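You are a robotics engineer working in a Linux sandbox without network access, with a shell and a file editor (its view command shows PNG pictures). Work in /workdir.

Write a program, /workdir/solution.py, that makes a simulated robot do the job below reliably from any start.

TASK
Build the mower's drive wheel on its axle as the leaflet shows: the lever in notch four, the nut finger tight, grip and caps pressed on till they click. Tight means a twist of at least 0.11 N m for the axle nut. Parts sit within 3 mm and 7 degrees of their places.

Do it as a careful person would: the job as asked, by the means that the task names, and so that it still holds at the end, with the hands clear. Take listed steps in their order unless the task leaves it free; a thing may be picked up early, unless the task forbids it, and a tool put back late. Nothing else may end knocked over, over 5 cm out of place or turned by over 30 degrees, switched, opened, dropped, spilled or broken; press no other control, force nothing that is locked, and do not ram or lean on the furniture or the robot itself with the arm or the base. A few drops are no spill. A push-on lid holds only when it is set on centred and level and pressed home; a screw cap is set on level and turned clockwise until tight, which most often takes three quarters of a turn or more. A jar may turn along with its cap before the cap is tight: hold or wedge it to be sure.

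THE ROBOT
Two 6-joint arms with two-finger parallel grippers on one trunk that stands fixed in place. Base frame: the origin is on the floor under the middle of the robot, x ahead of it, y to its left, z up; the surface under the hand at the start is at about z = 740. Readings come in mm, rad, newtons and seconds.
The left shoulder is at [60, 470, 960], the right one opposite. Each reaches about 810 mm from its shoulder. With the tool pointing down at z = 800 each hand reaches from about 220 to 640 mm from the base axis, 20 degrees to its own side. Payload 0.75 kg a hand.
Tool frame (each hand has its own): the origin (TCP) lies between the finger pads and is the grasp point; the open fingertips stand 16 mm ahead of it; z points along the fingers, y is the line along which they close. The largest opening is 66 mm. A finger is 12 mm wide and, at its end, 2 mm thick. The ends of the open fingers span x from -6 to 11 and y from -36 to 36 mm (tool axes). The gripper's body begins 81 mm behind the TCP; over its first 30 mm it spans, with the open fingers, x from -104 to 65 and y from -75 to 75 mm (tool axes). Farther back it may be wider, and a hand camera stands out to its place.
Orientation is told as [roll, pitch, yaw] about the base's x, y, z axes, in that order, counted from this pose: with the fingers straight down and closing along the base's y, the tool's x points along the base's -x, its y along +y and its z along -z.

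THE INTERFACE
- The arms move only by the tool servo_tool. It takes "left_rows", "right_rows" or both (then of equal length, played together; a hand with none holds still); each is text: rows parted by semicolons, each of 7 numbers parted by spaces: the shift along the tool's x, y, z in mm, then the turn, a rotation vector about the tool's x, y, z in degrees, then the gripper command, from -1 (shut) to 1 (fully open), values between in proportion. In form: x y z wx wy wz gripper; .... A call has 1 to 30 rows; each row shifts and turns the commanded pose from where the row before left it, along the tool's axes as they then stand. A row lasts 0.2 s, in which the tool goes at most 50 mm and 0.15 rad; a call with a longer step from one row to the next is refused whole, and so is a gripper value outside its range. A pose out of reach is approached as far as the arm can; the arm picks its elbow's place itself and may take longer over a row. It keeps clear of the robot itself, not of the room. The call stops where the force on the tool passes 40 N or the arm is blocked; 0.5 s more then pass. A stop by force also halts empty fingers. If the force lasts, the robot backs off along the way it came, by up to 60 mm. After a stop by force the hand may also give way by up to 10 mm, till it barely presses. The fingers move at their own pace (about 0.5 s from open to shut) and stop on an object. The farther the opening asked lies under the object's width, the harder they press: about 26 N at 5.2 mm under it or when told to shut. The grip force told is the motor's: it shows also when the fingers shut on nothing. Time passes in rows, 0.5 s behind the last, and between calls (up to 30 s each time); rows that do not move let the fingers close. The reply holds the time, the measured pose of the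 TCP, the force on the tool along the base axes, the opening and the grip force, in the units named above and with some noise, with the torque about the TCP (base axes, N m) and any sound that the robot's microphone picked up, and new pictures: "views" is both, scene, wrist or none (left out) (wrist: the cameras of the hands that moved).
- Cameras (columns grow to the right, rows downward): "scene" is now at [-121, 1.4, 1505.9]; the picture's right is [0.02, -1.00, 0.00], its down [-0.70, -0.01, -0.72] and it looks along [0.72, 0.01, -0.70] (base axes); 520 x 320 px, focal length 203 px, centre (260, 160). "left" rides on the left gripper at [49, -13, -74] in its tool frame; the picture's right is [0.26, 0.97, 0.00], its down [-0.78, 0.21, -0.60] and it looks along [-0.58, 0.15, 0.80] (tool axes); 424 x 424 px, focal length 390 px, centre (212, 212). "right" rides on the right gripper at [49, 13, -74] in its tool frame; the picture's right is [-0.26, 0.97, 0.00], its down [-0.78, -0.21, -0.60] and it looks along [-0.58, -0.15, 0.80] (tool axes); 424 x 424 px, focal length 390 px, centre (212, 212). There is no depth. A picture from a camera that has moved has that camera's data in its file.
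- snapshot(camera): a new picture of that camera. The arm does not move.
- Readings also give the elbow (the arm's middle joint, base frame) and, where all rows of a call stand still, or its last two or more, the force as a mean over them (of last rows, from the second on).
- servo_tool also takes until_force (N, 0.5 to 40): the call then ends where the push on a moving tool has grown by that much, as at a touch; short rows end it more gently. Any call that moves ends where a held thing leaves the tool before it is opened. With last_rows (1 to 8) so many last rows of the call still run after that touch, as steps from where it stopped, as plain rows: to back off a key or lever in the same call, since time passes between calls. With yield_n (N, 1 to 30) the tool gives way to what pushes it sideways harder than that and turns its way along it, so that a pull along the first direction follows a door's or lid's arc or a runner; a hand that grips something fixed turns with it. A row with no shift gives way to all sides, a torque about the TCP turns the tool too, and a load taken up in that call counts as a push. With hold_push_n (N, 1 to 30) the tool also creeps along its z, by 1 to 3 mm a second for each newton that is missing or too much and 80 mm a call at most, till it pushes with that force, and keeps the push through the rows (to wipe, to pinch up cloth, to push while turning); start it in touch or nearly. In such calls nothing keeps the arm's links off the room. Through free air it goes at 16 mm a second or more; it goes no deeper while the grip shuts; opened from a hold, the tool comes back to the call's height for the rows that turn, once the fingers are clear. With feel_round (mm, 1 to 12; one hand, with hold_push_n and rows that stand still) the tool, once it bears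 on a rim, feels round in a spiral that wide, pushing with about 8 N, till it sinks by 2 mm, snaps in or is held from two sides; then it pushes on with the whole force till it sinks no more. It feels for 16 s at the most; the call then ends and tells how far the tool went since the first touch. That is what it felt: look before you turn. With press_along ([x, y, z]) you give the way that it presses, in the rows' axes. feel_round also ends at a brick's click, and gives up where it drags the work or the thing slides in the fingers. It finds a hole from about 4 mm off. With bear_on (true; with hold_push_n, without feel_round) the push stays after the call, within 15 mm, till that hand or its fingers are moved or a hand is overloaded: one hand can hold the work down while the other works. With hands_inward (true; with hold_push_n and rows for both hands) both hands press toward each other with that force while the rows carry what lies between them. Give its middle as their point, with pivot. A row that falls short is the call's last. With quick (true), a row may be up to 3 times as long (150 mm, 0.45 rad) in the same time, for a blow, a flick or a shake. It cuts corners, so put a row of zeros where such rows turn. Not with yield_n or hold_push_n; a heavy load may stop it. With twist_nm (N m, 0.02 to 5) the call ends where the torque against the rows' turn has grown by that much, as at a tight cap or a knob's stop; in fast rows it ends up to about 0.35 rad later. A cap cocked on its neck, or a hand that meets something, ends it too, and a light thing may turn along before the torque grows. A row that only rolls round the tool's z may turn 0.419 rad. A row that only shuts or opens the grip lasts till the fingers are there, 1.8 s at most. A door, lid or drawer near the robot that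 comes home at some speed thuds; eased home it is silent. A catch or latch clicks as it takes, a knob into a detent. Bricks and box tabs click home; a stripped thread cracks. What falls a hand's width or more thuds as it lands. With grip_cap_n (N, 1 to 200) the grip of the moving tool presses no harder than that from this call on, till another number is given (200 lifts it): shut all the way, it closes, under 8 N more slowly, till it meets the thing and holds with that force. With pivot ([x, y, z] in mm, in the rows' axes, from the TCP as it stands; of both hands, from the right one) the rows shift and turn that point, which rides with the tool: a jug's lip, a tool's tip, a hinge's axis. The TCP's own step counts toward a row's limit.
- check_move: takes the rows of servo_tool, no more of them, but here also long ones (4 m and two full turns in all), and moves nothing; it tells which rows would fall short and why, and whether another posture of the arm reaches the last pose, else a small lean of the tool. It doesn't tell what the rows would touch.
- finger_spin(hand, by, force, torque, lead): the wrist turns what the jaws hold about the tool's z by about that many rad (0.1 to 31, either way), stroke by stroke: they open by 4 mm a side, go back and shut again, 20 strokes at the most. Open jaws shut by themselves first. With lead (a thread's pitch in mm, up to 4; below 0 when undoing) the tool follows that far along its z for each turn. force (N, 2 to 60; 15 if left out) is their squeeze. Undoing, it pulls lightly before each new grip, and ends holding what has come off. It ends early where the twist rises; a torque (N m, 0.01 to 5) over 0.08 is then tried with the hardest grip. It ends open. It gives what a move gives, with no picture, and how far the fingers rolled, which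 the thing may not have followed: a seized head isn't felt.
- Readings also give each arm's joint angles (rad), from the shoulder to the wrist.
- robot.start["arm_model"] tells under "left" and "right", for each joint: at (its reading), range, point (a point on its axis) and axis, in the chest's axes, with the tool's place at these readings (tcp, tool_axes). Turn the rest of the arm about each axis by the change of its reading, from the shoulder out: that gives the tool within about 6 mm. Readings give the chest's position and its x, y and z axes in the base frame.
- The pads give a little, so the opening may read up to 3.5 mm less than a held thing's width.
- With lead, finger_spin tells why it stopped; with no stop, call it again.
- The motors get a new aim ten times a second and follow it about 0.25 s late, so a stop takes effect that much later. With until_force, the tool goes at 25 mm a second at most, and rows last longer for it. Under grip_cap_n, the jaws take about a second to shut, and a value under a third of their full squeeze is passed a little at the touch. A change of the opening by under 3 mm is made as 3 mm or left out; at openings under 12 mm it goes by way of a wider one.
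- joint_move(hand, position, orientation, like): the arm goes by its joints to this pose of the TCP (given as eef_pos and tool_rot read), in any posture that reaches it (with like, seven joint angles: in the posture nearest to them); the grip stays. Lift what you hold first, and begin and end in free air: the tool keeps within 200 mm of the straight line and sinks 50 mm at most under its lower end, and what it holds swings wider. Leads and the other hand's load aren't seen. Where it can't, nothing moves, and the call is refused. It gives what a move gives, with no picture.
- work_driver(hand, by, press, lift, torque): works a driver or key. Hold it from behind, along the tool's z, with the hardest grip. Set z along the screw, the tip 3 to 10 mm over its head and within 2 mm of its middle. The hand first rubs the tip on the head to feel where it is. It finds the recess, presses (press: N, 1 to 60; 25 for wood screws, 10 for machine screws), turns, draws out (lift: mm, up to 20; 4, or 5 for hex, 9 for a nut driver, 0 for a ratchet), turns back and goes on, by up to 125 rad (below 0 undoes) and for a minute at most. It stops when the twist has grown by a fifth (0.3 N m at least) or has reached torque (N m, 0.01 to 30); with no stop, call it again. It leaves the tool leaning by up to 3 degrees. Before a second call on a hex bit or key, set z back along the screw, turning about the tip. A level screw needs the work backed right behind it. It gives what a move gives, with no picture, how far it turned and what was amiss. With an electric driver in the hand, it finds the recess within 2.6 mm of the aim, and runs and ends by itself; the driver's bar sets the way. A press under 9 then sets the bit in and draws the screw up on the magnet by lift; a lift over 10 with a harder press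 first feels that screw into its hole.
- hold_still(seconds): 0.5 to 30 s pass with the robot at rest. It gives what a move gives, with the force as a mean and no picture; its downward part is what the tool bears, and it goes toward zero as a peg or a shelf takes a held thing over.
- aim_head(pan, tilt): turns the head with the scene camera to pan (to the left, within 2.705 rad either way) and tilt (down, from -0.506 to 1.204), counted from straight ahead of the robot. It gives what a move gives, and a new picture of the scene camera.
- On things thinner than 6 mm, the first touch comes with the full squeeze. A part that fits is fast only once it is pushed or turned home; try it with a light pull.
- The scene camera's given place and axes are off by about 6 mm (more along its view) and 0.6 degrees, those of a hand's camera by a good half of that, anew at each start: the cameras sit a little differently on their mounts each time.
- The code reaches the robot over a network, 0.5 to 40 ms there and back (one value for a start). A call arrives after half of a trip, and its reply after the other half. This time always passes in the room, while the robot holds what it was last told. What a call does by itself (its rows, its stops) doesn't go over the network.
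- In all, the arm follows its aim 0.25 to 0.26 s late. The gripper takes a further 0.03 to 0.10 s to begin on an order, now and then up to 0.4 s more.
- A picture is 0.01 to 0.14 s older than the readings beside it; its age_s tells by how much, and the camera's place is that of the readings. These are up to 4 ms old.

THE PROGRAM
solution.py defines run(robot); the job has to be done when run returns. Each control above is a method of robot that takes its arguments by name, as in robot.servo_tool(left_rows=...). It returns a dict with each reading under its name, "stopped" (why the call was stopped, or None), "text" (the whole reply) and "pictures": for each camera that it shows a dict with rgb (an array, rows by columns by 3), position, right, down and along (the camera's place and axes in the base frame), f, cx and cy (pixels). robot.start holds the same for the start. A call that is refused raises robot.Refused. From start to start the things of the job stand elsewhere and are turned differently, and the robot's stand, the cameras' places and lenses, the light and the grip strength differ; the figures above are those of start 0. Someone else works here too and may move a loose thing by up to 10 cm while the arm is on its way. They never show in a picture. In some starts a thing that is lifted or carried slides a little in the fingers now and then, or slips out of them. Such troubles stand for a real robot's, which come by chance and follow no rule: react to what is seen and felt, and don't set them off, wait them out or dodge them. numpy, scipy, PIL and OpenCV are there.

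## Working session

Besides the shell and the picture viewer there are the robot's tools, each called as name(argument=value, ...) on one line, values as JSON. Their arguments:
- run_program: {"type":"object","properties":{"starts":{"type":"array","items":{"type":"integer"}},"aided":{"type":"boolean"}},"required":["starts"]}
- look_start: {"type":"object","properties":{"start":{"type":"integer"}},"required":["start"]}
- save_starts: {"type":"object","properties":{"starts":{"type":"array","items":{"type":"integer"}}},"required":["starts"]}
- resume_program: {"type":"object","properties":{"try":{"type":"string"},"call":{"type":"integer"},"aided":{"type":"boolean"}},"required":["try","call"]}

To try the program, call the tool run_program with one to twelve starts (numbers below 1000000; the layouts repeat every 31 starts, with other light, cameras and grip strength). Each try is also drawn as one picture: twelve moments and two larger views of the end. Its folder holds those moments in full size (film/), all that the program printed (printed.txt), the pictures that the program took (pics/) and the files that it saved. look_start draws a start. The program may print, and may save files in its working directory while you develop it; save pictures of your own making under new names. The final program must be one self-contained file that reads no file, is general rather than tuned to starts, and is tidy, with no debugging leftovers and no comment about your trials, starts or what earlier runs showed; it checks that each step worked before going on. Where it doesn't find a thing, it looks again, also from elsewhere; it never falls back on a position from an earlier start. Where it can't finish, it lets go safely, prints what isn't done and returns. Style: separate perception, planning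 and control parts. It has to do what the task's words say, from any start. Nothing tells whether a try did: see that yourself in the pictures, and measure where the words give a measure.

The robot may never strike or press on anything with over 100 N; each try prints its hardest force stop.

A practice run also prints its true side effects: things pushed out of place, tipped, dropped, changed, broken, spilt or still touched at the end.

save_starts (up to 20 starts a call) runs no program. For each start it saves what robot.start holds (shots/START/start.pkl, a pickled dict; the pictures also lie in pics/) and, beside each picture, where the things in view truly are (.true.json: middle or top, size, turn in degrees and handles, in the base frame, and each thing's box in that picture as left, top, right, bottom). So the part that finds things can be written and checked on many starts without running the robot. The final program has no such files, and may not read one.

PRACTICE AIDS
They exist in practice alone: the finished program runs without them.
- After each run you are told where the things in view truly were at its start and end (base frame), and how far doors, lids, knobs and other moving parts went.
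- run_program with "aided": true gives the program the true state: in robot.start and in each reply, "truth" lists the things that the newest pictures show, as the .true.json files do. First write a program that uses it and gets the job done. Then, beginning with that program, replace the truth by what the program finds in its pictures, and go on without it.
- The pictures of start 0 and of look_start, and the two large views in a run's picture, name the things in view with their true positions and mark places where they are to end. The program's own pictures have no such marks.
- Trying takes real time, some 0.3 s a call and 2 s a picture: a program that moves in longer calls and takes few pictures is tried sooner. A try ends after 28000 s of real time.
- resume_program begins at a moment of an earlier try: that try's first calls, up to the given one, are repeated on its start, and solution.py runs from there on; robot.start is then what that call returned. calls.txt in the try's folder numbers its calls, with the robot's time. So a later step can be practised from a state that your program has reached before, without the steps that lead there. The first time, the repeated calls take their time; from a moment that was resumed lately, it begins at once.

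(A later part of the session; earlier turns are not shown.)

```bash
cd /workdir && cat src/45_grasp.py | head -c 29000
```

```text
def lookouts(gauge, obstacles):
    """Postures from which to search the table, with their cameras' poses."""
    bearing, out, turn, lean = grid(np.radians(np.arange(-80, 81, 10)), np.arange(200, 561, 60),
                                    np.radians([-60, -30, 0, 30, 60]), np.radians([-30, -15, 0]))
    places = gauge.linkage.shoulder * (1, 1, 0) + np.c_[out * np.cos(bearing), out * np.sin(bearing), 0 * out + TABLE + 215]
    poses = pose(places, tool_axes(bearing + turn, lean))
    q = gauge.linkage.joints(poses)
    good = in_reach(q) & (abs(places[:, 1]) < 620)
    good[good] = clearance(poses[good], *hand_points(OPENING), obstacles) > 20
    return q[good], poses[good] @ gauge.mount


class SearchPlan:
    """Chooses one view after another, each the one that shows most of what is still unseen.

    When all has been seen, a new round begins from other postures.
    """

    def __init__(self, gauges, cells, worth, obstacles):
        self.cells, self.worth, self.round = cells, worth, 0
        self.unseen = np.ones(len(cells), bool)
        self.options = [(side, q, camera) for side, gauge in zip(HANDS, gauges)
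                        for q, camera in zip(*lookouts(gauge, obstacles))]
        self.sides = np.array([side for side, _, _ in self.options])
        self.postures = np.array([q for _, q, _ in self.options])
        sights = {side: gauge.open_hand() for side, gauge in zip(HANDS, gauges)}
        self.shows = np.array([in_good_sight(camera, sights[side], cells) for side, _, camera in self.options])

    def left(self):  #D
        return self.round, int(self.unseen.sum())  #D

    def gain(self, view):
        return (in_good_sight(view.camera, view, self.cells) & self.unseen) @ self.worth

    def tick_off(self, view):
        self.unseen &= ~in_good_sight(view.camera, view, self.cells)

    def next_view(self, side, joints):
        gains = self.shows @ (self.worth * self.unseen)
        if gains.max() < 2.5 * self.worth.min():
            self.round += 1
            self.unseen[:] = True
            gains = self.shows @ self.worth
        if self.round > 1:
            return None
        way = np.where(self.sides == side, abs((self.postures - joints) * JOINT_ARMS).max(1), 1500 if side else 0)
        best = int(np.argmax(gains / (1 + way / 1200 + 0.1 * strain(self.postures))))
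        self.shows[(self.sides == self.sides[best]) & (abs(self.postures - self.postures[best]).max(1) < 0.3)] = False
        return self.options[best][:2]


# ====================================================================== planning: grasps and moves

GRASP_TURNS = np.radians(np.arange(0, 360, 15))
GRASP_LEANS = np.radians(np.r_[-180:30:7.5, 30:60:2.5, 60:180:7.5])   # finer where the arm reaches farthest
FINGER_GAP = 6.0
SET_DOWN_COST = 4.0


def fingertip(lean):
    """The point of the fingers' ends that is laid on a part's axis, and how far above their lowest corner it is."""
    sine = np.sin(lean)
    aside, back = 3.0 * np.clip(sine / 0.45, -1, 1), 4.0 * np.clip((abs(sine) - 0.7) / 0.3, 0, 1)
    return np.stack([3.15 + aside, 0 * sine, 16.3 - back], -1), (5.05 - abs(aside)) * abs(sine)


def grasp(kind, turn, lean):
    """The tool's pose in the frame of the part that it holds."""
    tip, above = fingertip(lean)
    height = kind.height / 2 + (kind.low + above - kind.height / 2) * np.clip(2 * np.cos(lean), -1, 1)
    return pose(np.stack([kind.at + 0 * height, 0 * height, height], -1), tool_axes(turn, lean)) @ pose(-tip)


def pose_costs(linkage, tools, opening, obstacles, lift, lenient=False):
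    """What it costs to stand at each tool pose and to rise from it by `lift`; infinite where that can't be done.

    Plans keep some reserve, which is given up (`lenient`) as a last resort, or once the part is in the fingers.
    """
    costs = np.full(tools.shape[:-2], np.inf)
    low, high = linkage.joints(tools), linkage.joints(shifted(tools, lift * UP))
    reserve = 0.0 if lenient else 1.0
    good = in_reach(low, reserve) & in_reach(high, reserve) & (abs(low - high).max(-1) < 1.1 - 0.2 * reserve)
    good &= (abs(tools[..., 2, 1]) < 0.25 - 0.13 * reserve) & (tools[..., 2, 2] < -0.36 - 0.14 * reserve)
    if good.any():
        points, room = hand_points(opening)
        tight = clearance(tools[good], points, room, obstacles)
        wide = clearance(tools[good], points[room > 3], room[room > 3], obstacles)
        cramped = sum(cost * (clearance(tools[good], *finger_points(opening, spare), obstacles) < 0)
                      for spare, cost in ((2, 4), (4, 1.5), (7, 0.4)))
        lean, slant = np.arccos(-tools[good][:, 2, 2]), np.arccos(-tools[good][:, 2, :3] @ unit((-46, 0, 88)))
        costs[good] = np.where(tight > 2.5 * reserve - 2.5, np.maximum(strain(low[good]), strain(high[good])) * 0.5 + 2 * lean ** 2
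                               + 0.4 * slant ** 2 + np.maximum(0, 1 - wide / 10) + cramped + np.maximum(0, -tight), np.inf)
    return costs


@dataclass(eq=False)
class Station:
    """A pose of a part. For each arm and grasp: the cost of holding it there, and that of taking it up from there."""
    hold: Kind
    pose: np.ndarray
    holding: np.ndarray
    taking: np.ndarray
    rest: Rest = None


def held_out(linkage, tools):
    """How far from the shoulder the weight of the hand and its load hangs."""
    return np.linalg.norm((tools[..., :3, 3] - 80 * tools[..., :3, 2] - linkage.shoulder)[..., :2], axis=-1)


def station(linkages, hold, T, obstacles, lift, rest=None, floor=0.0):
    """The wheel is so heavy that a stretched arm can only lower it, and one stretched farther can't even hold it."""
    turn, lean = np.meshgrid(GRASP_TURNS, GRASP_LEANS, indexing="ij")
    tools = shifted(T @ grasp(hold, turn, lean), max(0, TABLE + floor + 0.3 - T[2, 3] - hold.low) * UP)
    costs = np.min([[pose_costs(linkage, tools, hold.width + 2 * FINGER_GAP, obstacles, lift, lenient) + 9 * lenient
                     for linkage in linkages] for lenient in ([False] if rest else [False, True])], axis=0)
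    out = np.array([held_out(linkage, tools) for linkage in linkages]) * (hold is WHEEL)
    costs += 2 * np.sin(lean) ** 2 * (hold is WHEEL)
    taking = costs + np.interp(out, (555, 585, 600, 650), (0, 1, 5, 60))
    if hold.sides:
        taking[:, abs(wrap(GRASP_TURNS, TURN / hold.sides)) > 0.01] = np.inf
    return Station(hold, T, costs + np.interp(out, (570, 610, 640, 680), (0, 1, 8, 50)), taking, rest)


def link(source, target):
    """The cost of the best single carry between two stations, with its arm and grasp."""
    total = source.taking + (target.holding if source.hold.keyed else target.holding.min(1, keepdims=True))
    best = np.unravel_index(np.argmin(total), total.shape)
    return total[best], best


@dataclass
class Move:
    """One carry of a part: to its seat, or, with a `rest`, to a place on the table from which it is taken anew."""
    cost: float
    side: str
    hold: Kind
    frame: np.ndarray         # the part as it is to be built in, in the frame in which it was seen
    grasp: np.ndarray
    target: np.ndarray
    rest: Rest = None


def free_places(bench, rest, obstacles, count):
    """Poses for a part on free table, spread over the stretch where the arms work. A wide one may overhang a little."""
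    middle = rest.bulk[len(rest.bulk) // 2].at
    outline = footprint(rest.bulk, 14, 12.0)
    borne = np.linalg.norm(outline[:, :2] - middle, axis=1) < 75
    known = cKDTree(bench.cells[bench.is_table, :2])
    cells = bench.cells[bench.is_table & (abs(bench.cells[:, 1]) < 480) & (bench.cells[:, 0] < 660)]
    turns = np.arange(8) * TURN / 8 if rest.period == TURN else np.zeros(1)
    poses = (pose(cells[:, None], turn_z(turns)) @ pose((*-middle, 0))).reshape(-1, 4, 4)
    placed, middles = carry(poses, outline), np.repeat(cells, len(turns), axis=0)
    room = np.min([bulk.gaps(placed).min(-1) for bulk in obstacles], axis=0)
    on_table = (known.query(placed[:, borne, :2])[0] < bench.CELL).all(-1)
    for_fingers = max(10, 64 - rest.bulk[0].radius)
    worth, chosen = np.where(on_table & (room > 0), np.minimum(room, for_fingers), -np.inf), []
    for side in np.resize((0, 0, -1, 0, 0, 1) if count > 12 else (0, -1, 1), count):
        best = np.argmax(worth - 0.2 * np.linalg.norm(middles - (380, 260 * side, TABLE), axis=1))
        away = np.linalg.norm(middles - middles[best], axis=1)
        chosen += list(poses[(away < 1) & np.isfinite(worth)])
        worth[away < 55] = -np.inf
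    return chosen


def sources_of(linkages, part, hold, obstacles):
    """The stations at which a part can be taken as it lies; a grasp that has failed on it costs more."""
    frames = [np.eye(4)] + [pose(hold.height * UP, turn_x(math.pi))] * (hold.reversible and part.lying)
    frames += list(pose(R=turn_z(np.radians([5, 10])))) * (not hold.period and not part.lying)
    sources = [station(linkages, hold, part.pose @ frame, obstacles, 40, floor=part.rest.floor) for frame in frames]
    for source in sources:
        axes = source.pose[:3, :3] @ tool_axes(*np.meshgrid(GRASP_TURNS, GRASP_LEANS, indexing="ij"))
        for side, failed in part.failed_grasps:
            source.taking[HANDS.index(side)] += 3 * ((axes * failed).sum((-1, -2)) > 2.75)
    return sources


def gap_to(part, bulks):
    outline = carry(part.mark.pose, footprint(part.rest.bulk, 0, 8.0))
    return min(bulk.gaps(outline).min() for bulk in bulks)


def next_move(linkages, bench, part, step, keep_off=()):
    """The first carry of the cheapest way to bring a part to its seat; None if there is none.

    With `keep_off`, the way leads by a place on the table that is clear of those bulks.
    The wheel needs so much room that its way may lead by a place from which other parts have to be cleared.
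    """
    kind = part.kind
    movable = [other for other in bench.parts if kind is WHEEL and other is not part and not other.rest.stays]
    others = bench.obstacles(part, *movable) + (part.bulk if part.rest.stays else []) + list(keep_off)

    def stop_at(hold, rest, T):
        own = [bulk.placed(T) for bulk in rest.bulk]
        stop = station(linkages, hold, T @ rest.frame, others + own, 40, rest)
        stop.holding += 1.5 * sum(gap_to(other, own) < 20 for other in movable) + 3 * kind.flat
        return stop

    seat = shifted(bench.fixture.pose @ bench.seat(step), step.short * UP)
    goal = station(linkages, kind, seat, others + [bulk.placed(seat) for bulk in kind.bulk], step.depth - step.short + 16)
    holds = [kind] + [LEVER_BY_POST] * (kind is LEVER)
    sources = [source for hold in holds for source in sources_of(linkages, part, hold, bench.obstacles())]
    ways = [(*link(source, goal), source, goal) for source in sources if source.hold is kind and not keep_off]
    if all(way[0] > SET_DOWN_COST + 2 for way in ways):
        stops = [{hold: stop_at(hold, rest, T) for hold in holds}
                 for rest in [upright(kind)] + [on_side(kind)] * part.lying
                 for T in free_places(bench, rest, others, 9 if rest.period == TURN else 24)]
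        onward = [link(stop[kind], goal)[0] for stop in stops]
        ready = [(stops[i], onward[i]) for i in np.argsort(onward)[:10]]
        for stop, cost in zip(stops, onward):
            cost = min(cost, *(link(stop[hold], then[hold])[0] + SET_DOWN_COST + last
                               for then, last in ready for hold in holds))
            for source in sources:
                first, how = link(source, stop[source.hold])
                ways.append((first + SET_DOWN_COST + cost, how, source, stop[source.hold]))
    ways = [way for way in ways if np.isfinite(way[0])]
    if not ways:
        return None
    cost, (arm, turn, lean), source, target = min(ways, key=lambda way: way[0])
    return Move(cost, HANDS[arm], source.hold, inverse(part.pose) @ source.pose,
                grasp(source.hold, GRASP_TURNS[turn], GRASP_LEANS[lean]), target.pose, target.rest)


def in_the_way(linkages, bench, part, coming):
    """Whether some bulks that are to come would cover a part, or make it hard to take."""
    gap = gap_to(part, coming)
    if not 8 < gap < 90:
        return gap <= 8
    now, then = (station(linkages, part.kind, part.pose, bench.obstacles() + more, 40).taking.min()
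                 for more in ([], coming))
    return then > now + 2


def best_turn(linkage, kind, target, held, obstacles, lift):
    """The target pose of a held part, turned about its own axis to suit the arm; None if no turn does."""
    turns = np.zeros(1) if kind.keyed else np.radians(np.arange(0, 360, 5))
    targets = target @ pose(R=turn_z(turns))
    own = [bulk.placed(target) for bulk in kind.bulk] if target[2, 2] > 0.9 else []
    costs = pose_costs(linkage, shifted(targets @ inverse(held), 2 * UP), kind.width + FINGER_GAP, obstacles + own, lift,
                       lenient=True)
    return targets[np.argmin(costs)] if np.isfinite(costs.min()) else None


def spare_place(linkage, bench, rest, held):
    """A free place on the table where an arm can put what it holds; None if there is none."""
    obstacles = bench.obstacles()
    places = (best_turn(linkage, rest.kind, T @ rest.frame, held, obstacles, 25)
              for T in free_places(bench, rest, obstacles, 24))
    return next((place for place in places if place is not None), None)


def second_grasp(linkages, bench, step, tried):
    """The arm's side and the tool's pose to take a part anew on its shaft, across the directions that were tried."""
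    T = levelled(bench.fixture.pose @ bench.built[step])
    costs = station(linkages, step.kind, T, bench.obstacles(), 30).taking
    for closing in tried:
        costs = costs + 2.5 * ((T[:3, :3] @ turn_z(GRASP_TURNS))[..., 1] @ closing)[:, None] ** 2
    arm, turn, lean = np.unravel_index(np.argmin(costs), costs.shape)
    if np.isinf(costs[arm, turn, lean]):
        return None
    return HANDS[arm], T @ grasp(step.kind, GRASP_TURNS[turn], GRASP_LEANS[lean])


def tamping_pose(linkages, bench, step, busy):
    """The arm's side, the tool's axes and the point of its fingertips with which to press a part home.

    Upright fingers keep a part level. One that is cocked is righted by a finger on its high side.
    """
    T = bench.fixture.pose @ bench.built[step]
    top = carry(bench.fixture.pose @ bench.seat(step), (step.kind.height + 3) * UP)
    turn, lean = grid(GRASP_TURNS, np.radians(np.r_[-50:-10:5, -10:10:2.5, 10:51:5]))
    tips = np.c_[3.15 + 4.2 * np.clip(np.sin(lean) / 0.15, -1, 1), 0 * lean, 16.3 + 0 * lean]
    tools = pose(top, tool_axes(turn, lean)) @ pose(-tips)
    wish = (8 if step.tamp and step.tight else 3) * abs(lean) + 0.5 * (abs(lean) > 0.01)
    if step.tamp:
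        across = np.cross(unit(T[:3, 2] * (1, 1, 0)), UP)
        wish += np.interp(tilt_of(T), (0.03, 0.1), (0, 6)) * (tools[:, :3, 1] @ across) ** 2
    for lenient in (False, True):
        costs = np.array([pose_costs(linkage, tools, step.kind.width + 8 if step.tamp else 0, bench.obstacles(step),
                                     step.depth + 10, lenient) + wish + 0.8 * (side != busy)
                          for side, linkage in zip(HANDS, linkages)])
        arm, best = np.unravel_index(np.argmin(costs), costs.shape)
        if np.isfinite(costs[arm, best]):
            return HANDS[arm], tools[best, :3, :3], tips[best]
    return None


@dataclass
class Sweep:
    """How an arm turns the nut: with the tool leaning so much, and heading anywhere from `first` down to `last`."""
    side: str
    lean: float
    first: float
    last: float
    OPENING = NUT.width + 11


def best_sweep(linkages, bench, step, tried):
    """The most upright and widest sweep that an arm can make round the nut, other than those that were tried."""
    seat, options = carry(bench.fixture.pose, step.seat[:3, 3]), []
    for side, linkage in zip(HANDS, linkages):
        turns = linkage.bearing(seat) + np.radians(np.arange(180, -181, -5))
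        for lean in np.radians(np.arange(-45, 46, 5)):
            tools = pose(seat, turn_z(turns)) @ grasp(NUT, 0.0, lean)
            costs = np.minimum(*(pose_costs(linkage, tools, Sweep.OPENING, bench.obstacles(), 25, lenient) + 4 * lenient
                                 for lenient in (False, True)))
            costs += 6 * abs(lean) + sum(3 for sweep in tried if sweep.side == side and abs(sweep.lean - lean) < 0.1)
            for count in (14, 26, 38):
                worst = sliding_window_view(costs, count).max(-1)
                start = np.argmin(worst)
                options.append((worst[start] + 54 / count, Sweep(side, lean, turns[start], turns[start + count - 1])))
    cost, sweep = min(options, key=lambda option: option[0])
    return sweep if np.isfinite(cost) else None


def held_points(kind, held):
    """Points on a held part in the tool's frame."""
    under = footprint(kind.bulk, 0, 10.0)
    return carry(held, np.vstack([under, under[::3] + min(kind.height, kind.bulk[0].top) * UP]))
```

```bash
cd /workdir && cat src/60_scout.py; sed -n 1,260p src/70_job.py
```

```text
# ====================================================================== control: looking round

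class Scout:
    """Moves the cameras to find the fixture and the parts, and keeps the arms off each other."""

    def __init__(self, rig):
        self.rig, self.bench, self.busy = rig, None, None
        self.surveyed = False

    def obstacles(self, without=None):
        """Till the table has been searched, any spot of it may hold something as high as the axle."""
        unknown = [] if self.surveyed else [Block(oblong(0, 900, -900, 900), TABLE + AXLE_TOP)]
        return unknown + (self.bench.obstacles(without) if self.bench else [])

    def travel(self, arm, goal, load=np.zeros((0, 3)), picture=False):
        arm.state_aim()
        points, room = hand_points(arm.opening, arm.width)
        way = route(arm.linkage, arm.joints, goal, np.vstack([points, load]), np.r_[room, np.full(len(load), 3.0)],
                    self.obstacles(), step=30 if len(load) else 40)
        if not arm.follow(way, picture=picture):
            raise Trouble(f"the {arm.side} arm was stopped on its way: {arm.stop}")

    def park(self, arm):
        self.travel(arm, arm.linkage.joints(pose(arm.linkage.shoulder + (200, 0, 10), tool_axes(0))))
        self.busy = None

    def use(self, side):
        """The arm of that side, with the other one out of its way."""
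        if self.busy not in (None, side):
            self.park(self.rig.arms[self.busy])
        self.busy = side
        return self.rig.arms.get(side)

    def look_from(self, side, q):
        arm = self.use(side)
        if arm.opening < OPENING and clearance(arm.tool[None], *hand_points(OPENING), self.obstacles())[0] < 3:
            self.travel(arm, q)
        arm.opening = OPENING
        self.travel(arm, q, picture=True)
        return arm.view()

    def look_at(self, target, slant=0.7, other_than=()):
        """A close view of a point, about `slant` off plumb, from none of the places given."""
        options = []
        for side, arm in self.rig.arms.items():
            q, slants, distances = viewpoints(arm.gauge, target, (150, 185, 220), self.obstacles())
            costs = (3 * abs(slants - slant) + distances / 150 + 0.5 * strain(q) + (side != self.busy)
                     + abs((q - arm.joints) * JOINT_ARMS).max(1) / 400 * (side == self.busy))
            for eye in other_than:
                costs += 3 * (np.linalg.norm((arm.linkage.tool(q) @ arm.gauge.mount)[:, :3, 3] - eye, axis=1) < 110)
            options += [(costs.min(), side, q[np.argmin(costs)])] if len(q) else []
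        if not options:
            raise Trouble("no camera can be brought to look at the work")
        return self.look_from(*min(options, key=lambda option: option[0])[1:])

    def inspect(self, step, least):
        """Notes how a step's part sits on its shaft, or that no picture bears it out there by more than `least`.

        Returns the pictures that it took.
        """
        bench, kind, views = self.bench, step.kind, []
        seat, best = bench.seat(step), (least, None)
        bench.built.setdefault(step, seat)
        spot = (95, 0, LEVER_THICKNESS) if kind is LEVER else (0, 0, kind.height)
        for _ in range(3):
            view = self.look_at(carry(bench.fixture.pose @ seat, spot), other_than=[view.eye for view in views])
            views.append(view)
            fixture, bodies = bench.sight_fixture(view, step), bench.bodies(step)
            fit = fit_built(view, kind, fixture @ seat, step.depth + 2, bodies)
            score = fit.support + seal_evidence(view, kind, fit.pose, bodies)
            note("  built", kind.name, round(fit.support, 2), round(score, 2), fit.count, offset(fit.pose, fixture @ seat) * (1, 1, 1, 57, 57, 57))  #D
            show(view, [(kind.shape, fit.pose), (FIXTURE, fixture)])  #D
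            truth(self.rig, kind.name)  #D
            keep('built', view, step, fixture @ seat, bench, self.rig)  #D
            if score > best[0]:
                best = score, inverse(fixture) @ fit.pose
            if best[0] > SURE:
                break
        if best[1] is None:
            del bench.built[step]
        else:
            bench.built[step] = best[1]
        return views

    def find_fixture(self):
        for arm in self.rig.arms.values():
            arm.sync()
            self.park(arm)
        for pan, tilt in ((0, 0.85), (0.3, 0.7), (-0.3, 0.7), (0, 1.05)):
            view = View(self.rig.call("aim_head", pan=pan, tilt=tilt)["pictures"]["scene"])
            fixture = spot_fixture(view)
            board = None if fixture is None else spot_board(view, fixture)
            if board is not None:
                self.bench = Bench([arm.gauge for arm in self.rig.arms.values()], fixture, board)
                return
        raise Trouble("the fixture with the axle and the leaflet are nowhere to be seen")

    def calibrate(self, side):
        """Learns an arm's errors from pictures of the fixture, taken in postures that differ widely."""
        gauge, bench, views = self.rig.arms[side].gauge, self.bench, []
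        q, slant, distance = viewpoints(gauge, carry(bench.fixture.pose, (15, 0, 30)), (240, 280, 320), self.obstacles())
        first = q[np.argmin(slant + 0.2 * strain(q) + 0.3 * abs(q[:, 5]) - distance / 100)]
        for count in (8, 5):
            for posture in spread_out(q[slant < max(0.95, slant.min() + 0.3)], first, count):
                view = self.look_from(side, posture)
                fit = fit_fixture(view, bench.fixture.pose, 90 if not views else 45 if len(views) < 4 else 16)
                note("  fixture", side, round(fit.support, 2), offset(fit.pose, bench.fixture.pose)[:3])  #D
                if fit.support > 0.55:
                    bench.survey.add(view, bench.fixture, fit, 200)
                    bench.survey.solve()
                    views.append(view)
            if len(views) >= 7:
                return views
            first = q[np.argmin(slant + 0.5 * abs(abs(q[:, 5]) - 0.8))]
        raise Trouble(f"the {side} hand's camera does not make out the fixture")

    def look_closer(self, find, finds):
        """Takes a close view of a doubtful find; returns it, and the finds that still stand."""
        eyes = [other.view.eye for other in finds if find.is_like(other)]
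        view = self.look_at(carry(find.fit.pose, (0, 0, find.rest.level)), 0.3, eyes)
        closer = examine(view, find.rest, find.fit.pose, 14, least_share=0.3)
        note("  closer", find.rest.kind.name, round(find.score, 2), round(closer.score, 2))  #D
        if closer.score > FAINT + 0.05:
            return view, finds + [closer]
        return view, [other for other in finds if not find.is_like(other)]

    def hunt(self, views=(), near=None):
        """Searches the table for the parts that are not located; `near` is where to begin."""
        bench = self.bench
        wanted = bench.missing()
        rests = [rest for rest in LAID_OUT if rest.kind in wanted] if near is None else ways_to_lie(wanted)
        taken = bench.obstacles()
        worth = np.ones(len(bench.cells)) if near is None else 1 / (1 + (np.linalg.norm(bench.cells - near, axis=1) / 70) ** 4)
        plan = SearchPlan([arm.gauge for arm in self.rig.arms.values()], bench.cells, worth, self.obstacles())
        finds, views, chosen, checked = [], list(views), [], []
        for _ in range(60):
            doubtful = [find for find in chosen if find.score < SURE and sum(map(find.is_like, checked)) < 2]
            if len(chosen) == len(wanted) and not doubtful:
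                break
            if views:
                view = views.pop()
                view.place()
                if near is None and plan.gain(view) < 0.02 * worth.sum():
                    continue
            elif doubtful and (len(chosen) == len(wanted) or plan.round):
                view, finds = self.look_closer(doubtful[0], finds)
                checked.append(doubtful[0])
            else:
                choice = plan.next_view(self.busy, self.rig.arms[self.busy or "left"].joints)
                if choice is None:
                    break
                view = self.look_from(*choice)
            plan.tick_off(view)
            bench.note_table(view)
            finds += search(view, rests)
            chosen = best_finds(finds, wanted, taken)
            note("  hunt", len(chosen), "of", len(wanted), "left", plan.left())  #D
        for find in chosen:
            part = bench.admit(find, finds)
            note("  found", part.kind.name, round(find.score, 2), part.middle, round(math.degrees(heading(part.mark.pose))))  #D
        bench.survey.solve(3)
        self.surveyed = True


# ====================================================================== control: handling the parts

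class Lost(Trouble):
    """A part has to be looked for, beginning at `near`."""

    def __init__(self, message, near):
        super().__init__(message)
        self.near = np.array([near[0], near[1], TABLE])


class Missing(Trouble):
    """A part has been looked for in vain."""


class Hand:
    """An arm while it handles one part."""

    def __init__(self, scout, side, kind):
        self.scout, self.bench, self.rig, self.kind = scout, scout.bench, scout.rig, kind
        self.arm = scout.use(side)
        self.held, self.clearest = None, 0.0

    @property
    def part_pose(self):
        return self.arm.tool @ self.held

    def grips(self):
        return -5 < self.arm.width - self.kind.width < 3.5

    def check_grip(self):
        if not self.grips():
            where, self.held = self.part_pose[:3, 3], None
            raise Lost(f"the {self.kind.name} is not in the fingers, which stand at {self.arm.width:.0f} mm", where)

    def must(self, done):
        if not done:
            if self.held is not None:
                self.check_grip()
            raise Trouble(f"the {self.arm.side} arm was stopped: {self.arm.stop}")

    def widest(self, tool):
        """The widest opening that there is room for at a pose."""
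        for opening in (OPENING, 56, 46):
            if opening > self.kind.width + 12 and clearance(tool[None], *hand_points(opening), self.bench.obstacles())[0] > 5:
                return opening
        return min(OPENING, self.kind.width + 12)

    def lower(self, goal, over):
        """Brings the fingertips down to a pose from `over` above it, and lines them up on the way."""
        arm, tip = self.arm, np.array([3.15, 0, 16.3])
        self.must(arm.slide(shifted(goal, over * UP), 8))
        if over > 14:
            self.must(arm.slide(shifted(goal, 7 * UP), 4))
        arm.line_up(tip, carry(goal, tip), 1.0)
        for _ in range(3):
            self.must(arm.dip(tip, carry(goal, tip)[2]))
            note("    lower", offset(arm.tool, goal)[:3], arm.load)  #D
            if abs(carry(arm.tool, tip)[2] - carry(goal, tip)[2]) < 1.0 or arm.load > 6:
                break

    def take(self, T, tool, floor=TABLE):
        """Shuts the fingers, with the tool at this pose, on a part that lies at T.

        A flat part on a floor is caught only by fingertips that bear on that floor.
        """
        arm, kind = self.arm, self.kind
        points = hand_points(kind.width)[0]
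        lowest = points[np.argmin(carry(tool, points)[:, 2])]
        tool = shifted(tool, max(0, floor + 0.1 - carry(tool, lowest)[2]) * UP)
        arm.set_opening(kind.width + 2 * FINGER_GAP)
        self.lower(tool, max(8, min(25, kind.height - kind.low + 5)))
        if kind.flat and T[2, 3] < floor + 1:
            arm.press(tool, lowest * (1, 0, 1), 8)
            T = shifted(T, (carry(arm.tool, lowest)[2] - floor) * UP)
        self.shut(T)
        note("  shut", kind.name, arm.width, "off", offset(self.held, inverse(tool) @ T) * (1, 1, 1, 57, 57, 57))  #D

    def shut(self, T):
        self.arm.set_opening(0)
        self.held = inverse(self.arm.tool) @ T
        self.held[1, 3] -= carry(self.held, (self.kind.at, 0, self.kind.low))[1]

    def pick(self, part, move):
        arm = self.arm
        hover = shifted(part.pose @ move.frame @ move.grasp, 40 * UP)
        arm.opening = self.widest(hover)
        self.scout.travel(arm, arm.linkage.joints(hover), picture=True)
        if not self.bench.confirm(part, arm.view(), 22):
            self.bench.remove(part)
            raise Lost(f"the {self.kind.name} is not where it was", part.middle)
        part.failed_grasps.append((arm.side, hover[:3, :3]))
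        self.take(part.pose @ move.frame, part.pose @ move.frame @ move.grasp, TABLE + part.rest.floor)
        self.bench.remove(part, taken=self.grips())
        self.check_grip()
        self.must(arm.slide(shifted(arm.tool, 7 * UP), 3, free=False))
        self.must(arm.slide(shifted(arm.tool, 30 * UP), 8, picture=True))
        self.look()

    def look(self):
        """Sees how the part sits in the fingers now."""
        self.check_grip()
        view = self.arm.view()
        fit = fit_held(view, self.kind, view.tool @ self.held, [(FIXTURE, self.bench.fixture.pose)])
        note("  held", round(fit.support, 2), fit.count, self.arm.width, offset(inverse(view.tool) @ fit.pose, self.held) * (1, 1, 1, 57, 57, 57))  #D
        show(view, [(self.kind.shape, fit.pose), (FIXTURE, self.bench.fixture.pose)])  #D
        keep('held', view, self.kind, view.tool @ self.held, self.bench, self.rig)  #D
        self.clearest = max(self.clearest, fit.support)
        if fit.support > 0.35:
            self.held = inverse(view.tool) @ fit.pose
        elif fit.support < 0.6 * self.clearest:
            raise Trouble(f"the {self.kind.name} no longer shows where it was in the fingers")
        return view

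    def bring(self, target, lift):
        """Carries the part to `lift` above the target; returns the target as it is turned to suit the arm."""
        for _ in range(3):
            turned = best_turn(self.arm.linkage, self.kind, target, self.held, self.bench.obstacles(), lift)
            if turned is None:
                raise Trouble(f"the {self.kind.name} sits askew in the fingers")
            before, arm = self.held, self.arm
            over = shifted(turned, lift * UP) @ inverse(self.held)
            climb = over[2, 3] - arm.tool[2, 3]
            if self.kind is WHEEL and climb > 10 and held_out(arm.linkage, over) > held_out(arm.linkage, arm.tool):
                self.rise(climb + 5)
            try:
                self.scout.travel(arm, arm.linkage.joints(over), held_points(self.kind, self.held), picture=True)
            finally:
                self.check_grip()
            view = self.look()
            change = offset(self.held, before)
            if norm(change[:3]) < 4 and angle_between(self.held[:3, 2], before[:3, 2]) < 0.07:
                break
        if not self.kind.keyed:
            turned = turned @ pose(R=turn_z(rotvec(turned[:3, :3].T @ self.part_pose[:3, :3])[2]))
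        return turned, view

    def release(self):
        self.arm.set_opening(self.kind.width + 8)
        self.held = None

    def rise(self, by):
        self.must(self.arm.slide(shifted(self.arm.tool, by * UP), 8))

    def rise_over(self, height):
        """Goes straight up till the fingers, and what they hold, are above this height."""
        points = hand_points(self.arm.opening)[0] if self.held is None else held_points(self.kind, self.held)
        self.rise(max(5, TABLE + height - carry(self.arm.tool, points)[:, 2].min()))

    def set_down(self, target, rest):
        """Puts the part on the table, to be taken anew."""
        arm = self.arm
        goal = self.bring(target, 25)[0] @ inverse(self.held)
        self.must(arm.slide(shifted(goal, 5 * UP), 6))
        self.must(arm.slide(shifted(goal, -1.5 * UP), 2.5, free=False))
        place = self.part_pose
        arm.relax()
        self.release()
        self.rise(40)
        arm.opening = self.widest(arm.tool)
        arm.play([], 2, picture=True)
        part = Part(rest, place if rest.frame[2, 2] > 0.5 else pose(
            carry(place, (0, 0, self.kind.height / 2)), turn_z(math.atan2(place[1, 2], place[0, 2]))))
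        self.bench.parts.append(part)
        if not self.bench.confirm(part, arm.view(), 22):
            self.bench.remove(part)
            raise Lost(f"the {self.kind.name} is not where it was put", part.middle)

    def back_off(self):
        """Frees the hand after something went wrong; what it holds goes back on the table."""
        self.arm.relax()
        if self.held is None or not self.grips():
            self.held = None
            self.arm.set_opening(max(self.arm.width, self.kind.width) + 8)
            self.rise_over(AXLE_TOP + 10)
            return
        self.rise_over(AXLE_TOP + 10)
        self.look()
        kind = LEVER if self.kind is LEVER_BY_POST else self.kind
        for rest in [upright(kind)] + [on_side(kind)] * (kind is GRIP):
            place = spare_place(self.arm.linkage, self.bench, rest, self.held)
            if place is not None:
                self.set_down(place, rest)
                return
        raise Trouble(f"there is nowhere to put the {self.kind.name}")

    def let_go(self):
        """Lowers what the hand holds till it bears on something, free table if that can be; returns the place."""
        arm = self.arm
        arm.relax()
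        if self.held is not None and self.part_pose[2, 3] > TABLE + AXLE_TOP:
            plain = grasp(self.kind, 0.0, 0.15)
            place = spare_place(arm.linkage, self.bench, upright(self.kind), inverse(plain))
            if place is not None:
                with suppress(Trouble):
                    self.scout.travel(arm, arm.linkage.joints(shifted(place @ plain, 60 * UP)), held_points(self.kind, self.held))
        for _ in range(40 * (self.held is not None)):
            before = arm.tool[2, 3]
            if not arm.slide(shifted(arm.tool, -8 * UP), 3, free=False) or arm.tool[2, 3] > before - 2.5:
                break
        place = arm.tool[:3, 3]
        arm.relax()
        self.release()
        arm.slide(shifted(arm.tool, 50 * UP), 8)
        return place


class Fitter(Hand):
    """An arm while it builds in the part of one step. Heights count from the table."""

    def __init__(self, scout, side, step):
        super().__init__(scout, side, step.kind)
        self.step, self.seat = step, None

    @property
    def height(self):
        return self.part_pose[2, 3] - TABLE

    @property
    def home(self):
        return self.step.seat[2, 3]

    def tool_for(self, height, turn=0.0):
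        """The tool's pose with the part on its shaft's axis at this height."""
        return shifted(self.seat @ pose(R=turn_z(turn)), (height - self.home) * UP) @ inverse(self.held)

    def report(self, tag):  #D
        note("  " + tag, round(self.height, 1), offset(self.part_pose, self.seat) * (1, 1, 1, 57, 57, 57), np.array(self.rig.reading[self.arm.side + "_contact_force"]), self.arm.width, self.rig.reading["clock"])  #D
        peek(self)  #D

    def approach(self):
        """Brings the part over its shaft."""
        bench, step = self.bench, self.step
        seat, view = self.bring(bench.fixture.pose @ bench.seat(step), step.depth + 18)
        fixture = bench.sight_fixture(view, step, [(self.kind.shape, view.tool @ self.held)])
        self.seat = pose(carry(fixture, bench.seat(step)[:3, 3]), seat[:3, :3])
        self.must(self.arm.slide(self.tool_for(step.ledges[0] + 9), 4))

    def retake(self, tool):
        """Takes a part that is on its shaft but not in its seat, and frees it."""
        arm, bench, step = self.arm, self.bench, self.step
        T = levelled(bench.fixture.pose @ bench.built[step])
        arm.opening = self.kind.width + 2 * FINGER_GAP
        self.scout.travel(arm, arm.linkage.joints(shifted(tool, max(25, TABLE + step.ledges[0] + 10 - T[2, 3]) * UP)))
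        self.take(T, tool)
        self.look()
        del bench.built[step]
        self.seat = bench.fixture.pose @ bench.seat(step)
        if not self.kind.keyed:
            self.seat = pose(self.seat[:3, 3], T[:3, :3])
        elif abs(wrap(heading(self.seat) - heading(self.part_pose))) > 0.5:
            raise Trouble(f"the {self.kind.name} is turned far from its place")
        if step.key and self.height < step.key + 3:
            self.must(arm.slide(shifted(arm.tool, (step.key + 3 - self.height) * UP), 3, free=False))
        self.wiggle(self.height + 3, 0.05 if self.kind.keyed else 0.3)
        self.look()

    def pass_ledge(self, ledge):
        """Lowers the part past a ledge: by sight first, then by feel."""
```

```bash
cd /workdir && sed -n 260,680p src/70_job.py
```

```text
        """Lowers the part past a ledge: by sight first, then by feel."""
        arm, free = self.arm, ledge == self.step.ledges[0]
        turn = (lambda: wrap(heading(self.seat) - heading(self.part_pose))) if self.kind.keyed else None
        for attempt in range(6):
            if self.height < ledge - 1.8:
                return
            if attempt:
                self.must(arm.slide(self.tool_for(ledge + 7), 4, free=False, picture=True))
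                self.look()
            self.must(arm.slide(self.tool_for(ledge + 3.5), 4, free=free))
            arm.line_up(self.held[:3, 3], (*self.seat[:2, 3], TABLE + ledge), 0.6, turn, rounds=6 if free else 2)
            self.must(arm.dip(self.held[:3, 3], TABLE + ledge - 4, free=False))
            self.report("dipped %d" % ledge)  #D
            if self.height > ledge - 1.8:
                self.must(arm.slide(self.tool_for(ledge - 3), 1.5, free=False))
                self.report("slid")  #D
            if self.height > ledge - 1.8 and attempt:
                arm.feel(2 + 0.5 * attempt)
                self.look()
                self.report("felt")  #D
        if self.height > ledge - 1.8:
            raise Trouble(f"the {self.kind.name} does not go onto its shaft")

    def wiggle(self, height, angle):
        """Turns the part to and fro while it bears lightly on its way to this height."""
        start = self.height
        turns = angle * np.sin(np.linspace(0, 1.5 * TURN, 25)[1:]) * np.linspace(1, 0.6, 24)
        heights = np.interp(range(24), (0, 3, 23), (start, height, height))
        self.must(self.arm.follow(self.arm.linkage.joints(np.array(list(map(self.tool_for, heights, turns))), LEAST_BEND), free=False))
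        self.report("wiggled")  #D

    def thread(self):
        """Takes the part down its shaft, as far as it goes without force."""
        arm, step = self.arm, self.step
        for ledge in step.ledges:
            self.pass_ledge(ledge)
        if step.key:
            if self.height > step.key + 2:
                self.must(arm.slide(self.tool_for(step.key + 1), 4, free=False))
            self.wiggle(max(self.home, min(self.height, step.key) - 2.5), 0.05)
        goal, stalls = self.home + step.short, 0
        while self.height > goal + 1 and stalls < 2:
            before = self.height
            if stalls and not self.kind.keyed:
                self.wiggle(max(goal - 1.5, before - 6), 0.15)
            else:
                self.must(arm.slide(self.tool_for(max(goal - 1.5, before - 8)), 3, free=False))
                self.report("down")  #D
            stalls = stalls + 1 if self.height > before - 2.5 else 0

    def fit_on(self):
        """Takes the held part from over its shaft as far down as it goes, and the hand away."""
        step, bench = self.step, self.bench
        self.thread()
        if self.kind.keyed and self.height > step.key + 10:
            raise Trouble(f"the {self.kind.name} sticks {self.height - self.home:.0f} mm above its seat")
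        if self.kind is WHEEL:
            self.arm.press(self.tool_for(self.height), self.held[:3, 3], 20)
        self.arm.relax()
        self.pass_ledge(step.ledges[-1])
        height, turn = self.height, heading(self.part_pose) - heading(bench.fixture.pose)
        self.release()
        bench.built[step] = pose((*bench.seat(step)[:2, 3], height), turn_z(turn))
        self.rise_over(max(step.ledges[0], height + self.kind.height) + 10)


class Tamper(Hand):
    """An arm while it presses a part home with its fingertips."""

    def __init__(self, scout, side, step):
        super().__init__(scout, side, step.kind)
        self.step = step

    def get_over(self, axes, tip):
        """Brings the fingertips over the part; returns the middle of its top and the level way to the axle."""
        arm, bench, step = self.arm, self.bench, self.step
        top = np.r_[bench.seat(step)[:2, 3], bench.built[step][2, 3] + self.kind.height]
        over = np.r_[top[:2], max(top[2] + 20, step.ledges[0] + 10)]
        arm.opening = self.kind.width + 8 if step.tamp else 0
        self.scout.travel(arm, arm.linkage.joints(pose(carry(bench.fixture.pose, over), axes) @ pose(-tip)), picture=True)
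        fixture = bench.sight_fixture(arm.view(), step)
        return carry(fixture, top), fixture[:3, :3] @ unit(-top * (1, 1, 0))

    def press_home(self, axes, tip):
        """The grip sits beyond the plate's edge, so it is pressed toward the axle too, lest the lever tips."""
        arm, step, clicks = self.arm, self.step, self.rig.clicks
        top, inward = self.get_over(axes, tip)
        inward = inward * (self.kind is GRIP)
        tool = pose(top + 2 * inward, axes) @ pose(-tip)
        above = 4 + self.kind.radius * math.sin(tilt_of(self.bench.built[step]))
        self.must(arm.slide(shifted(tool, (above + 6) * UP), 6))
        self.must(arm.slide(shifted(tool, above * UP), 3))
        arm.line_up(tip, carry(tool, tip), 0.7)
        if carry(arm.tool, tip)[2] < top[2] + above - 2.5:
            self.must(arm.dip(tip, top[2] + above))
        arm.set_opening(step.tamp)
        if arm.width > step.tamp + 3:
            raise Trouble(f"the fingers have caught the {self.kind.name} instead of coming down on it")
        for _ in range(12):
            before = carry(arm.tool, tip)[2]
            self.must(arm.slide(shifted(tool, (before - 6 - top[2]) * UP), 3, free=False))
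            note("  tamp", carry(arm.tool, tip) - top, arm.load, arm.width, arm.side, "lean", round(57 * math.asin(tool[2, 0])))  #D
            if arm.load > 4.5 or carry(arm.tool, tip)[2] > before - 1.5:
                break
        arm.press(tool, tip, 35, lambda: self.rig.clicks > clicks, 0.4 * inward - UP)
        note("  tamped", carry(arm.tool, tip)[2] - self.kind.height - TABLE, step.seat[2, 3])  #D
        arm.relax()
        self.rise(4)
        if step.tamp:
            arm.set_opening(self.kind.width + 8)
        self.rise_over(max(step.ledges[0], step.seat[2, 3] + self.kind.height) + 10)


class Screwer(Hand):
    """An arm while it turns the nut down, stroke by stroke. Headings fall as the nut turns clockwise."""

    PROOF, FIRM = 0.15, 0.24

    def __init__(self, scout, step, sweep):
        super().__init__(scout, sweep.side, NUT)
        self.step, self.sweep = step, sweep
        self.nut = levelled(self.bench.fixture.pose @ self.bench.built[step])
        self.grasp = grasp(NUT, 0.0, sweep.lean)

    @property
    def height(self):
        return self.nut[2, 3] - TABLE

    @property
    def turn(self):
        """The heading of the tool, counted as the sweep counts it."""
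        middle = (self.sweep.first + self.sweep.last) / 2
        return middle + wrap(heading(self.arm.tool @ inverse(self.grasp)) - middle)

    def tool_at(self, turn, rise=0.0):
        return pose(self.nut[:3, 3] + rise * UP, turn_z(turn)) @ self.grasp

    def swing_to(self, goal, rises, pace, **options):
        """Swings the tool round the axle, while its height over the nut goes from the one rise to the other."""
        start = self.turn
        tools = [self.tool_at(start + (goal - start) * share, np.interp(share, (0, 1), rises))
                 for share in eased(abs(goal - start), pace)]
        return self.arm.follow(self.arm.linkage.joints(np.array(tools), LEAST_BEND), **options)

    def see_nut(self, trust):
        """Takes the nut's turn from the picture, and its place with this much trust."""
        view = self.arm.view()
        fit = fit_nut(view, self.nut, self.bench.bodies(self.step))
        note("    nut", round(fit.support, 2), fit.count, offset(fit.pose, self.nut) * (1, 1, 1, 57, 57, 57), fit.pose[2, 3] - TABLE)  #D
        show(view, [(NUT.shape, fit.pose)])  #D
        truth(self.rig, NUT.name)  #D
        if fit.support > DOUBTFUL:
            turn = heading(self.nut) + wrap(heading(fit.pose) - heading(self.nut), FLAT)
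            self.nut = pose(self.nut[:3, 3] + trust * (fit.pose - self.nut)[:3, 3], turn_z(turn))
        self.bench.built[self.step] = inverse(self.bench.fixture.pose) @ self.nut

    def flat_before(self, turn):
        """The nearest heading, not beyond this one by much, at which the fingers lie on the nut's flats."""
        return min(turn, turn + 0.2 - (turn + 0.2 - heading(self.nut)) % FLAT)

    def get_over(self):
        arm, bench = self.arm, self.bench
        arm.opening = Sweep.OPENING
        self.scout.travel(arm, arm.linkage.joints(self.tool_at(self.flat_before(self.sweep.first), 24)), picture=True)
        self.nut[:2, 3] = bench.sight_fixture(arm.view(), self.step)[:2, 3]
        self.see_nut(0.5)
        self.must(self.swing_to(self.flat_before(self.sweep.first), (24, 14), 0.14))

    def take_flats(self):
        arm, tip = self.arm, fingertip(self.sweep.lean)[0]
        start = self.flat_before(self.sweep.first)
        rise = carry(arm.tool, tip)[2] - carry(self.tool_at(start), tip)[2]
        self.must(self.swing_to(start, (rise, max(rise, 1.0) if rise > 5 else 1.0), 0.14))
        for spare in (0, 1.5, 3):
            goal = self.tool_at(start, spare)
            if rise > 5 or spare or norm((carry(arm.tool, tip) - carry(goal, tip))[:2]) > 2:
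                self.lower(goal, 8 if rise > 5 else 3)
            elif carry(arm.tool, tip)[2] > carry(goal, tip)[2] + 1:
                self.must(arm.dip(tip, carry(goal, tip)[2]))
            arm.set_opening(0)
            if self.grips():
                return
            arm.set_opening(Sweep.OPENING)
        raise Trouble("the fingers do not get hold of the nut on the axle")

    def stroke(self, most, pace, twist):
        """Turns the nut by `most`, or till the sweep ends or the twist is reached.

        Returns how far the picture shows it to have turned, and whether it held the twist.
        """
        arm, start, was = self.arm, self.turn, heading(self.nut)
        angle, drop = min(most, start - self.sweep.last), THREAD_PITCH / TURN
        self.swing_to(start - angle, (-2.5, -2.5 - drop * angle), pace, free=False, twist_nm=twist)
        turned, stop = max(0.0, start - self.turn), arm.stop
        note("  stroke", round(57.3 * start), round(57.3 * turned), twist, self.rig.reading[arm.side + "_wrist_torque"], np.array(self.rig.reading[arm.side + "_contact_force"]), arm.width, self.height)  #D
        arm.relax()
        arm.opening = Sweep.OPENING
        arm.play([], 3, picture=True)
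        self.nut = pose(self.nut[:3, 3] - drop * turned * UP, turn_z(start - turned))
        self.see_nut(0.35)
        return turned - (turned + 0.35 + heading(self.nut) - was) % FLAT + 0.35, "torque" in (stop or "")

    def tighten(self):
        """Whether the nut has come to stand fast against a twist that is more than enough.

        The last strokes are short, so that a nut which stays behind doesn't look like one that has turned.
        """
        self.get_over()
        proven, stands, last_stretch, top = False, 0, 0.0, self.height
        for count in range(80):
            self.take_flats()
            nearly_home = self.height < self.step.seat[2, 3] + 1.6
            if proven or stands or last_stretch > 1.5 * TURN:
                advance, held = self.stroke(0.55, 0.04, self.FIRM if proven else self.PROOF)
            else:
                advance, held = self.stroke(TURN, 0.08 if nearly_home else 0.13, self.PROOF)
            proven = nearly_home and (held or proven and advance < 0.4)
            stands = stands + 1 if advance < 0.15 else 0
            last_stretch += advance * nearly_home
            note("    advance", round(57.3 * advance), stands, proven)  #D
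            if stands >= (2 if proven else 4) or count == 14 and self.height > top - 2.5:
                break
        self.rise_over(AXLE_TOP + 12)
        return proven and stands >= 2


# ====================================================================== the job

def misfit(step, seat, found):
    """What is wrong with how a part sits; None if nothing is."""
    if found[2, 3] - seat[2, 3] > 2.5:
        return f"stands {found[2, 3] - seat[2, 3]:.0f} mm above its seat"
    if tilt_of(found) > 0.09:
        return "sits cocked"
    if step.kind.keyed and abs(wrap(heading(found) - heading(seat))) > 0.08:
        return "is turned from its place"
    return None


def can_be_driven(step, found):
    """Whether a part is so far on its shaft that pressing or screwing takes it home."""
    if step.tight or step.kind is NUT:
        return found[2, 3] < step.ledges[-1] - 1.5 and tilt_of(found) < (0.35 if step.tight else 0.15)
    return step.tamp is not None


class Job:
    """Takes the leaflet's steps in their order, and checks each before it goes on."""

    def __init__(self, robot):
        self.rig = Rig(robot)
        self.scout, self.hand = Scout(self.rig), None
        self.linkages = [arm.linkage for arm in self.rig.arms.values()]

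    @property
    def bench(self):
        return self.scout.bench

    def survey(self):
        self.scout.find_fixture()
        self.scout.hunt(self.scout.calibrate("left") + self.scout.calibrate("right"))

    def plan(self, step, parts, keep_off=()):
        plans = [(part, next_move(self.linkages, self.bench, part, step, keep_off)) for part in parts]
        plans = [(part, move) for part, move in plans if move]
        if not parts:
            raise Missing(f"the {step.kind.name} is not found")
        if not plans:
            raise Trouble(f"there is no way to take the {step.kind.name}")
        part, move = min(plans, key=lambda plan: plan[1].cost)
        note(step.kind.name, move.side, "cost", round(move.cost, 1), "lean", np.degrees(math.asin(move.grasp[2, 0])).round(), "via", None if move.rest is None else move.target[:3, 3])  #D
        return part, move

    def shift(self, part, move):
        self.hand = Hand(self.scout, move.side, move.hold)
        self.hand.pick(part, move)
        self.hand.set_down(move.target, move.rest)

    def clear_way(self, step, *stops):
        """Moves aside the parts that this step's part would cover or hem in, at its seat or at other poses."""
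        bench = self.bench
        coming = [bulk.placed(T) for T in (bench.fixture.pose @ bench.seat(step), *stops) for bulk in step.kind.bulk]
        for part in list(bench.parts):
            if part.kind is not step.kind and in_the_way(self.linkages, bench, part, coming):
                later = next(later for later in STEPS if later.kind is part.kind and later not in bench.built)
                self.shift(*self.plan(later, [part], coming))

    def fetch(self, step):
        """Brings a step's part over its shaft, by way of other places on the table if need be."""
        self.clear_way(step)
        for _ in range(4):
            part, move = self.plan(step, [part for part in self.bench.parts if part.kind is step.kind])
            if move.rest is None:
                self.hand = Fitter(self.scout, move.side, step)
                self.hand.pick(part, move)
                self.hand.approach()
                return
            if step.kind is WHEEL:
                self.clear_way(step, move.target)
            self.shift(part, move)
        raise Trouble(f"the {step.kind.name} does not come within reach of its seat")

    def retake(self, step, tried):
        choice = second_grasp(self.linkages, self.bench, step, tried)
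        if choice is None:
            raise Trouble(f"there is no way to take the {step.kind.name} on its shaft")
        self.hand = Fitter(self.scout, choice[0], step)
        self.hand.retake(choice[1])

    def tamp(self, step):
        choice = tamping_pose(self.linkages, self.bench, step, self.scout.busy)
        if choice is None:
            raise Trouble(f"there is no way to press the {step.kind.name}")
        self.hand = Tamper(self.scout, choice[0], step)
        self.hand.press_home(*choice[1:])

    def screw(self, step, tried):
        sweep = best_sweep(self.linkages, self.bench, step, tried)
        if sweep is None:
            raise Trouble("there is no way to turn the nut")
        note("  sweep", sweep.side, np.degrees([sweep.lean, sweep.first, sweep.last]))  #D
        tried.append(sweep)
        self.hand = Screwer(self.scout, step, sweep)
        return self.hand.tighten()

    def free_hand(self):
        """Gets the working hand empty and clear; returns the place where a part was lost on the way, if any."""
        hand, self.hand, near = self.hand, None, None
        for _ in range(3 * (hand is not None)):
            try:
                hand.back_off()
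                return near
            except Lost as lost:
                near = lost.near
            except Trouble as trouble:
                print(trouble)
        return hand and np.r_[hand.let_go()[:2], TABLE]

    def recover(self, step, troubles):
        """Frees the hand, and finds again whatever is no longer known to be anywhere.

        The more has gone wrong, the more it takes to believe that the part is on its shaft.
        """
        bench, near, views = self.bench, self.free_hand(), []
        near = getattr(troubles[-1], "near", None) if near is None else near
        seat = carry(bench.fixture.pose, bench.seat(step)[:3, 3] * (1, 1, 0))
        if step in bench.built or step.kind in bench.missing() and (near is None or norm(near - seat) < 40):
            views = self.scout.inspect(step, min(SURE, DOUBTFUL + 0.05 * len(troubles)))
        if bench.missing():
            self.scout.hunt(views, seat if near is None else near)

    def build(self, step):
        """Works at one step till its part is seen in its seat, and has clicked or is tight if it is to."""
        bench, clicks = self.bench, self.rig.clicks
        closings, sweeps, troubles, drives = [], [], [], 0
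        for _ in range(12):
            try:
                self.hand = None
                if step not in bench.built:
                    self.fetch(step)
                elif drives >= 3 or not can_be_driven(step, bench.built[step]):
                    self.retake(step, closings)
                if self.hand:
                    closings.append(self.hand.arm.tool[:3, 1])
                    self.hand.fit_on()
                    drives = 0
                drives += 1
                fast = step.kind is not NUT or self.screw(step, sweeps)
                if step.tamp is not None and (drives > 1 or step.tight and not (step.clicks and self.rig.clicks > clicks)):
                    self.tamp(step)
                self.hand = None
                self.scout.inspect(step, FAINT + 0.05)
                if step not in bench.built:
                    raise Trouble(f"the {step.kind.name} does not show on its shaft")
                fault = misfit(step, bench.seat(step), bench.built[step])
                if not fault and step.clicks and self.rig.clicks == clicks and drives < 3:
                    fault = "has not clicked"
                if not fault and fast:
                    bench.built[step] = pose(bench.seat(step)[:3, 3], turn_z(heading(bench.built[step])))
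                    return
                print(f"the {step.kind.name} {fault or 'is not tight yet'}")
            except Trouble as trouble:
                print(trouble)
                troubles.append(trouble)
                if sum(isinstance(trouble, Missing) for trouble in troubles) > 2:
                    raise
                with suppress(Trouble):
                    self.recover(step, troubles)
        raise Trouble(f"the {step.kind.name} could not be seated")

    def withdraw(self):
        """Lets go of whatever is held, and takes the hands away."""
        with suppress(Trouble, self.rig.robot.Refused):
            self.free_hand()
        with suppress(Trouble, self.rig.robot.Refused):
            self.scout.use(None)


def run(robot):
    #F job, left = Job(robot), list(STEPS)
    job = resumed(robot) or Job(robot)  #D
    left = [step for step in STEPS[:LAST] if not job.bench or step not in job.bench.built]  #D
    try:
        if not job.bench:  #D
            job.survey()  #D
        #F job.survey()
        while left:
            job.hand = None  #D
            checkpoint(job, left[0].kind.name)  #D
            job.build(left[0])
            left.pop(0)
    except (Trouble, robot.Refused) as trouble:
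        print(f"Stopping: {trouble}")
    job.withdraw()
    print("Not done: " + ", ".join(step.kind.name for step in left) if left else "The wheel is built.")
```

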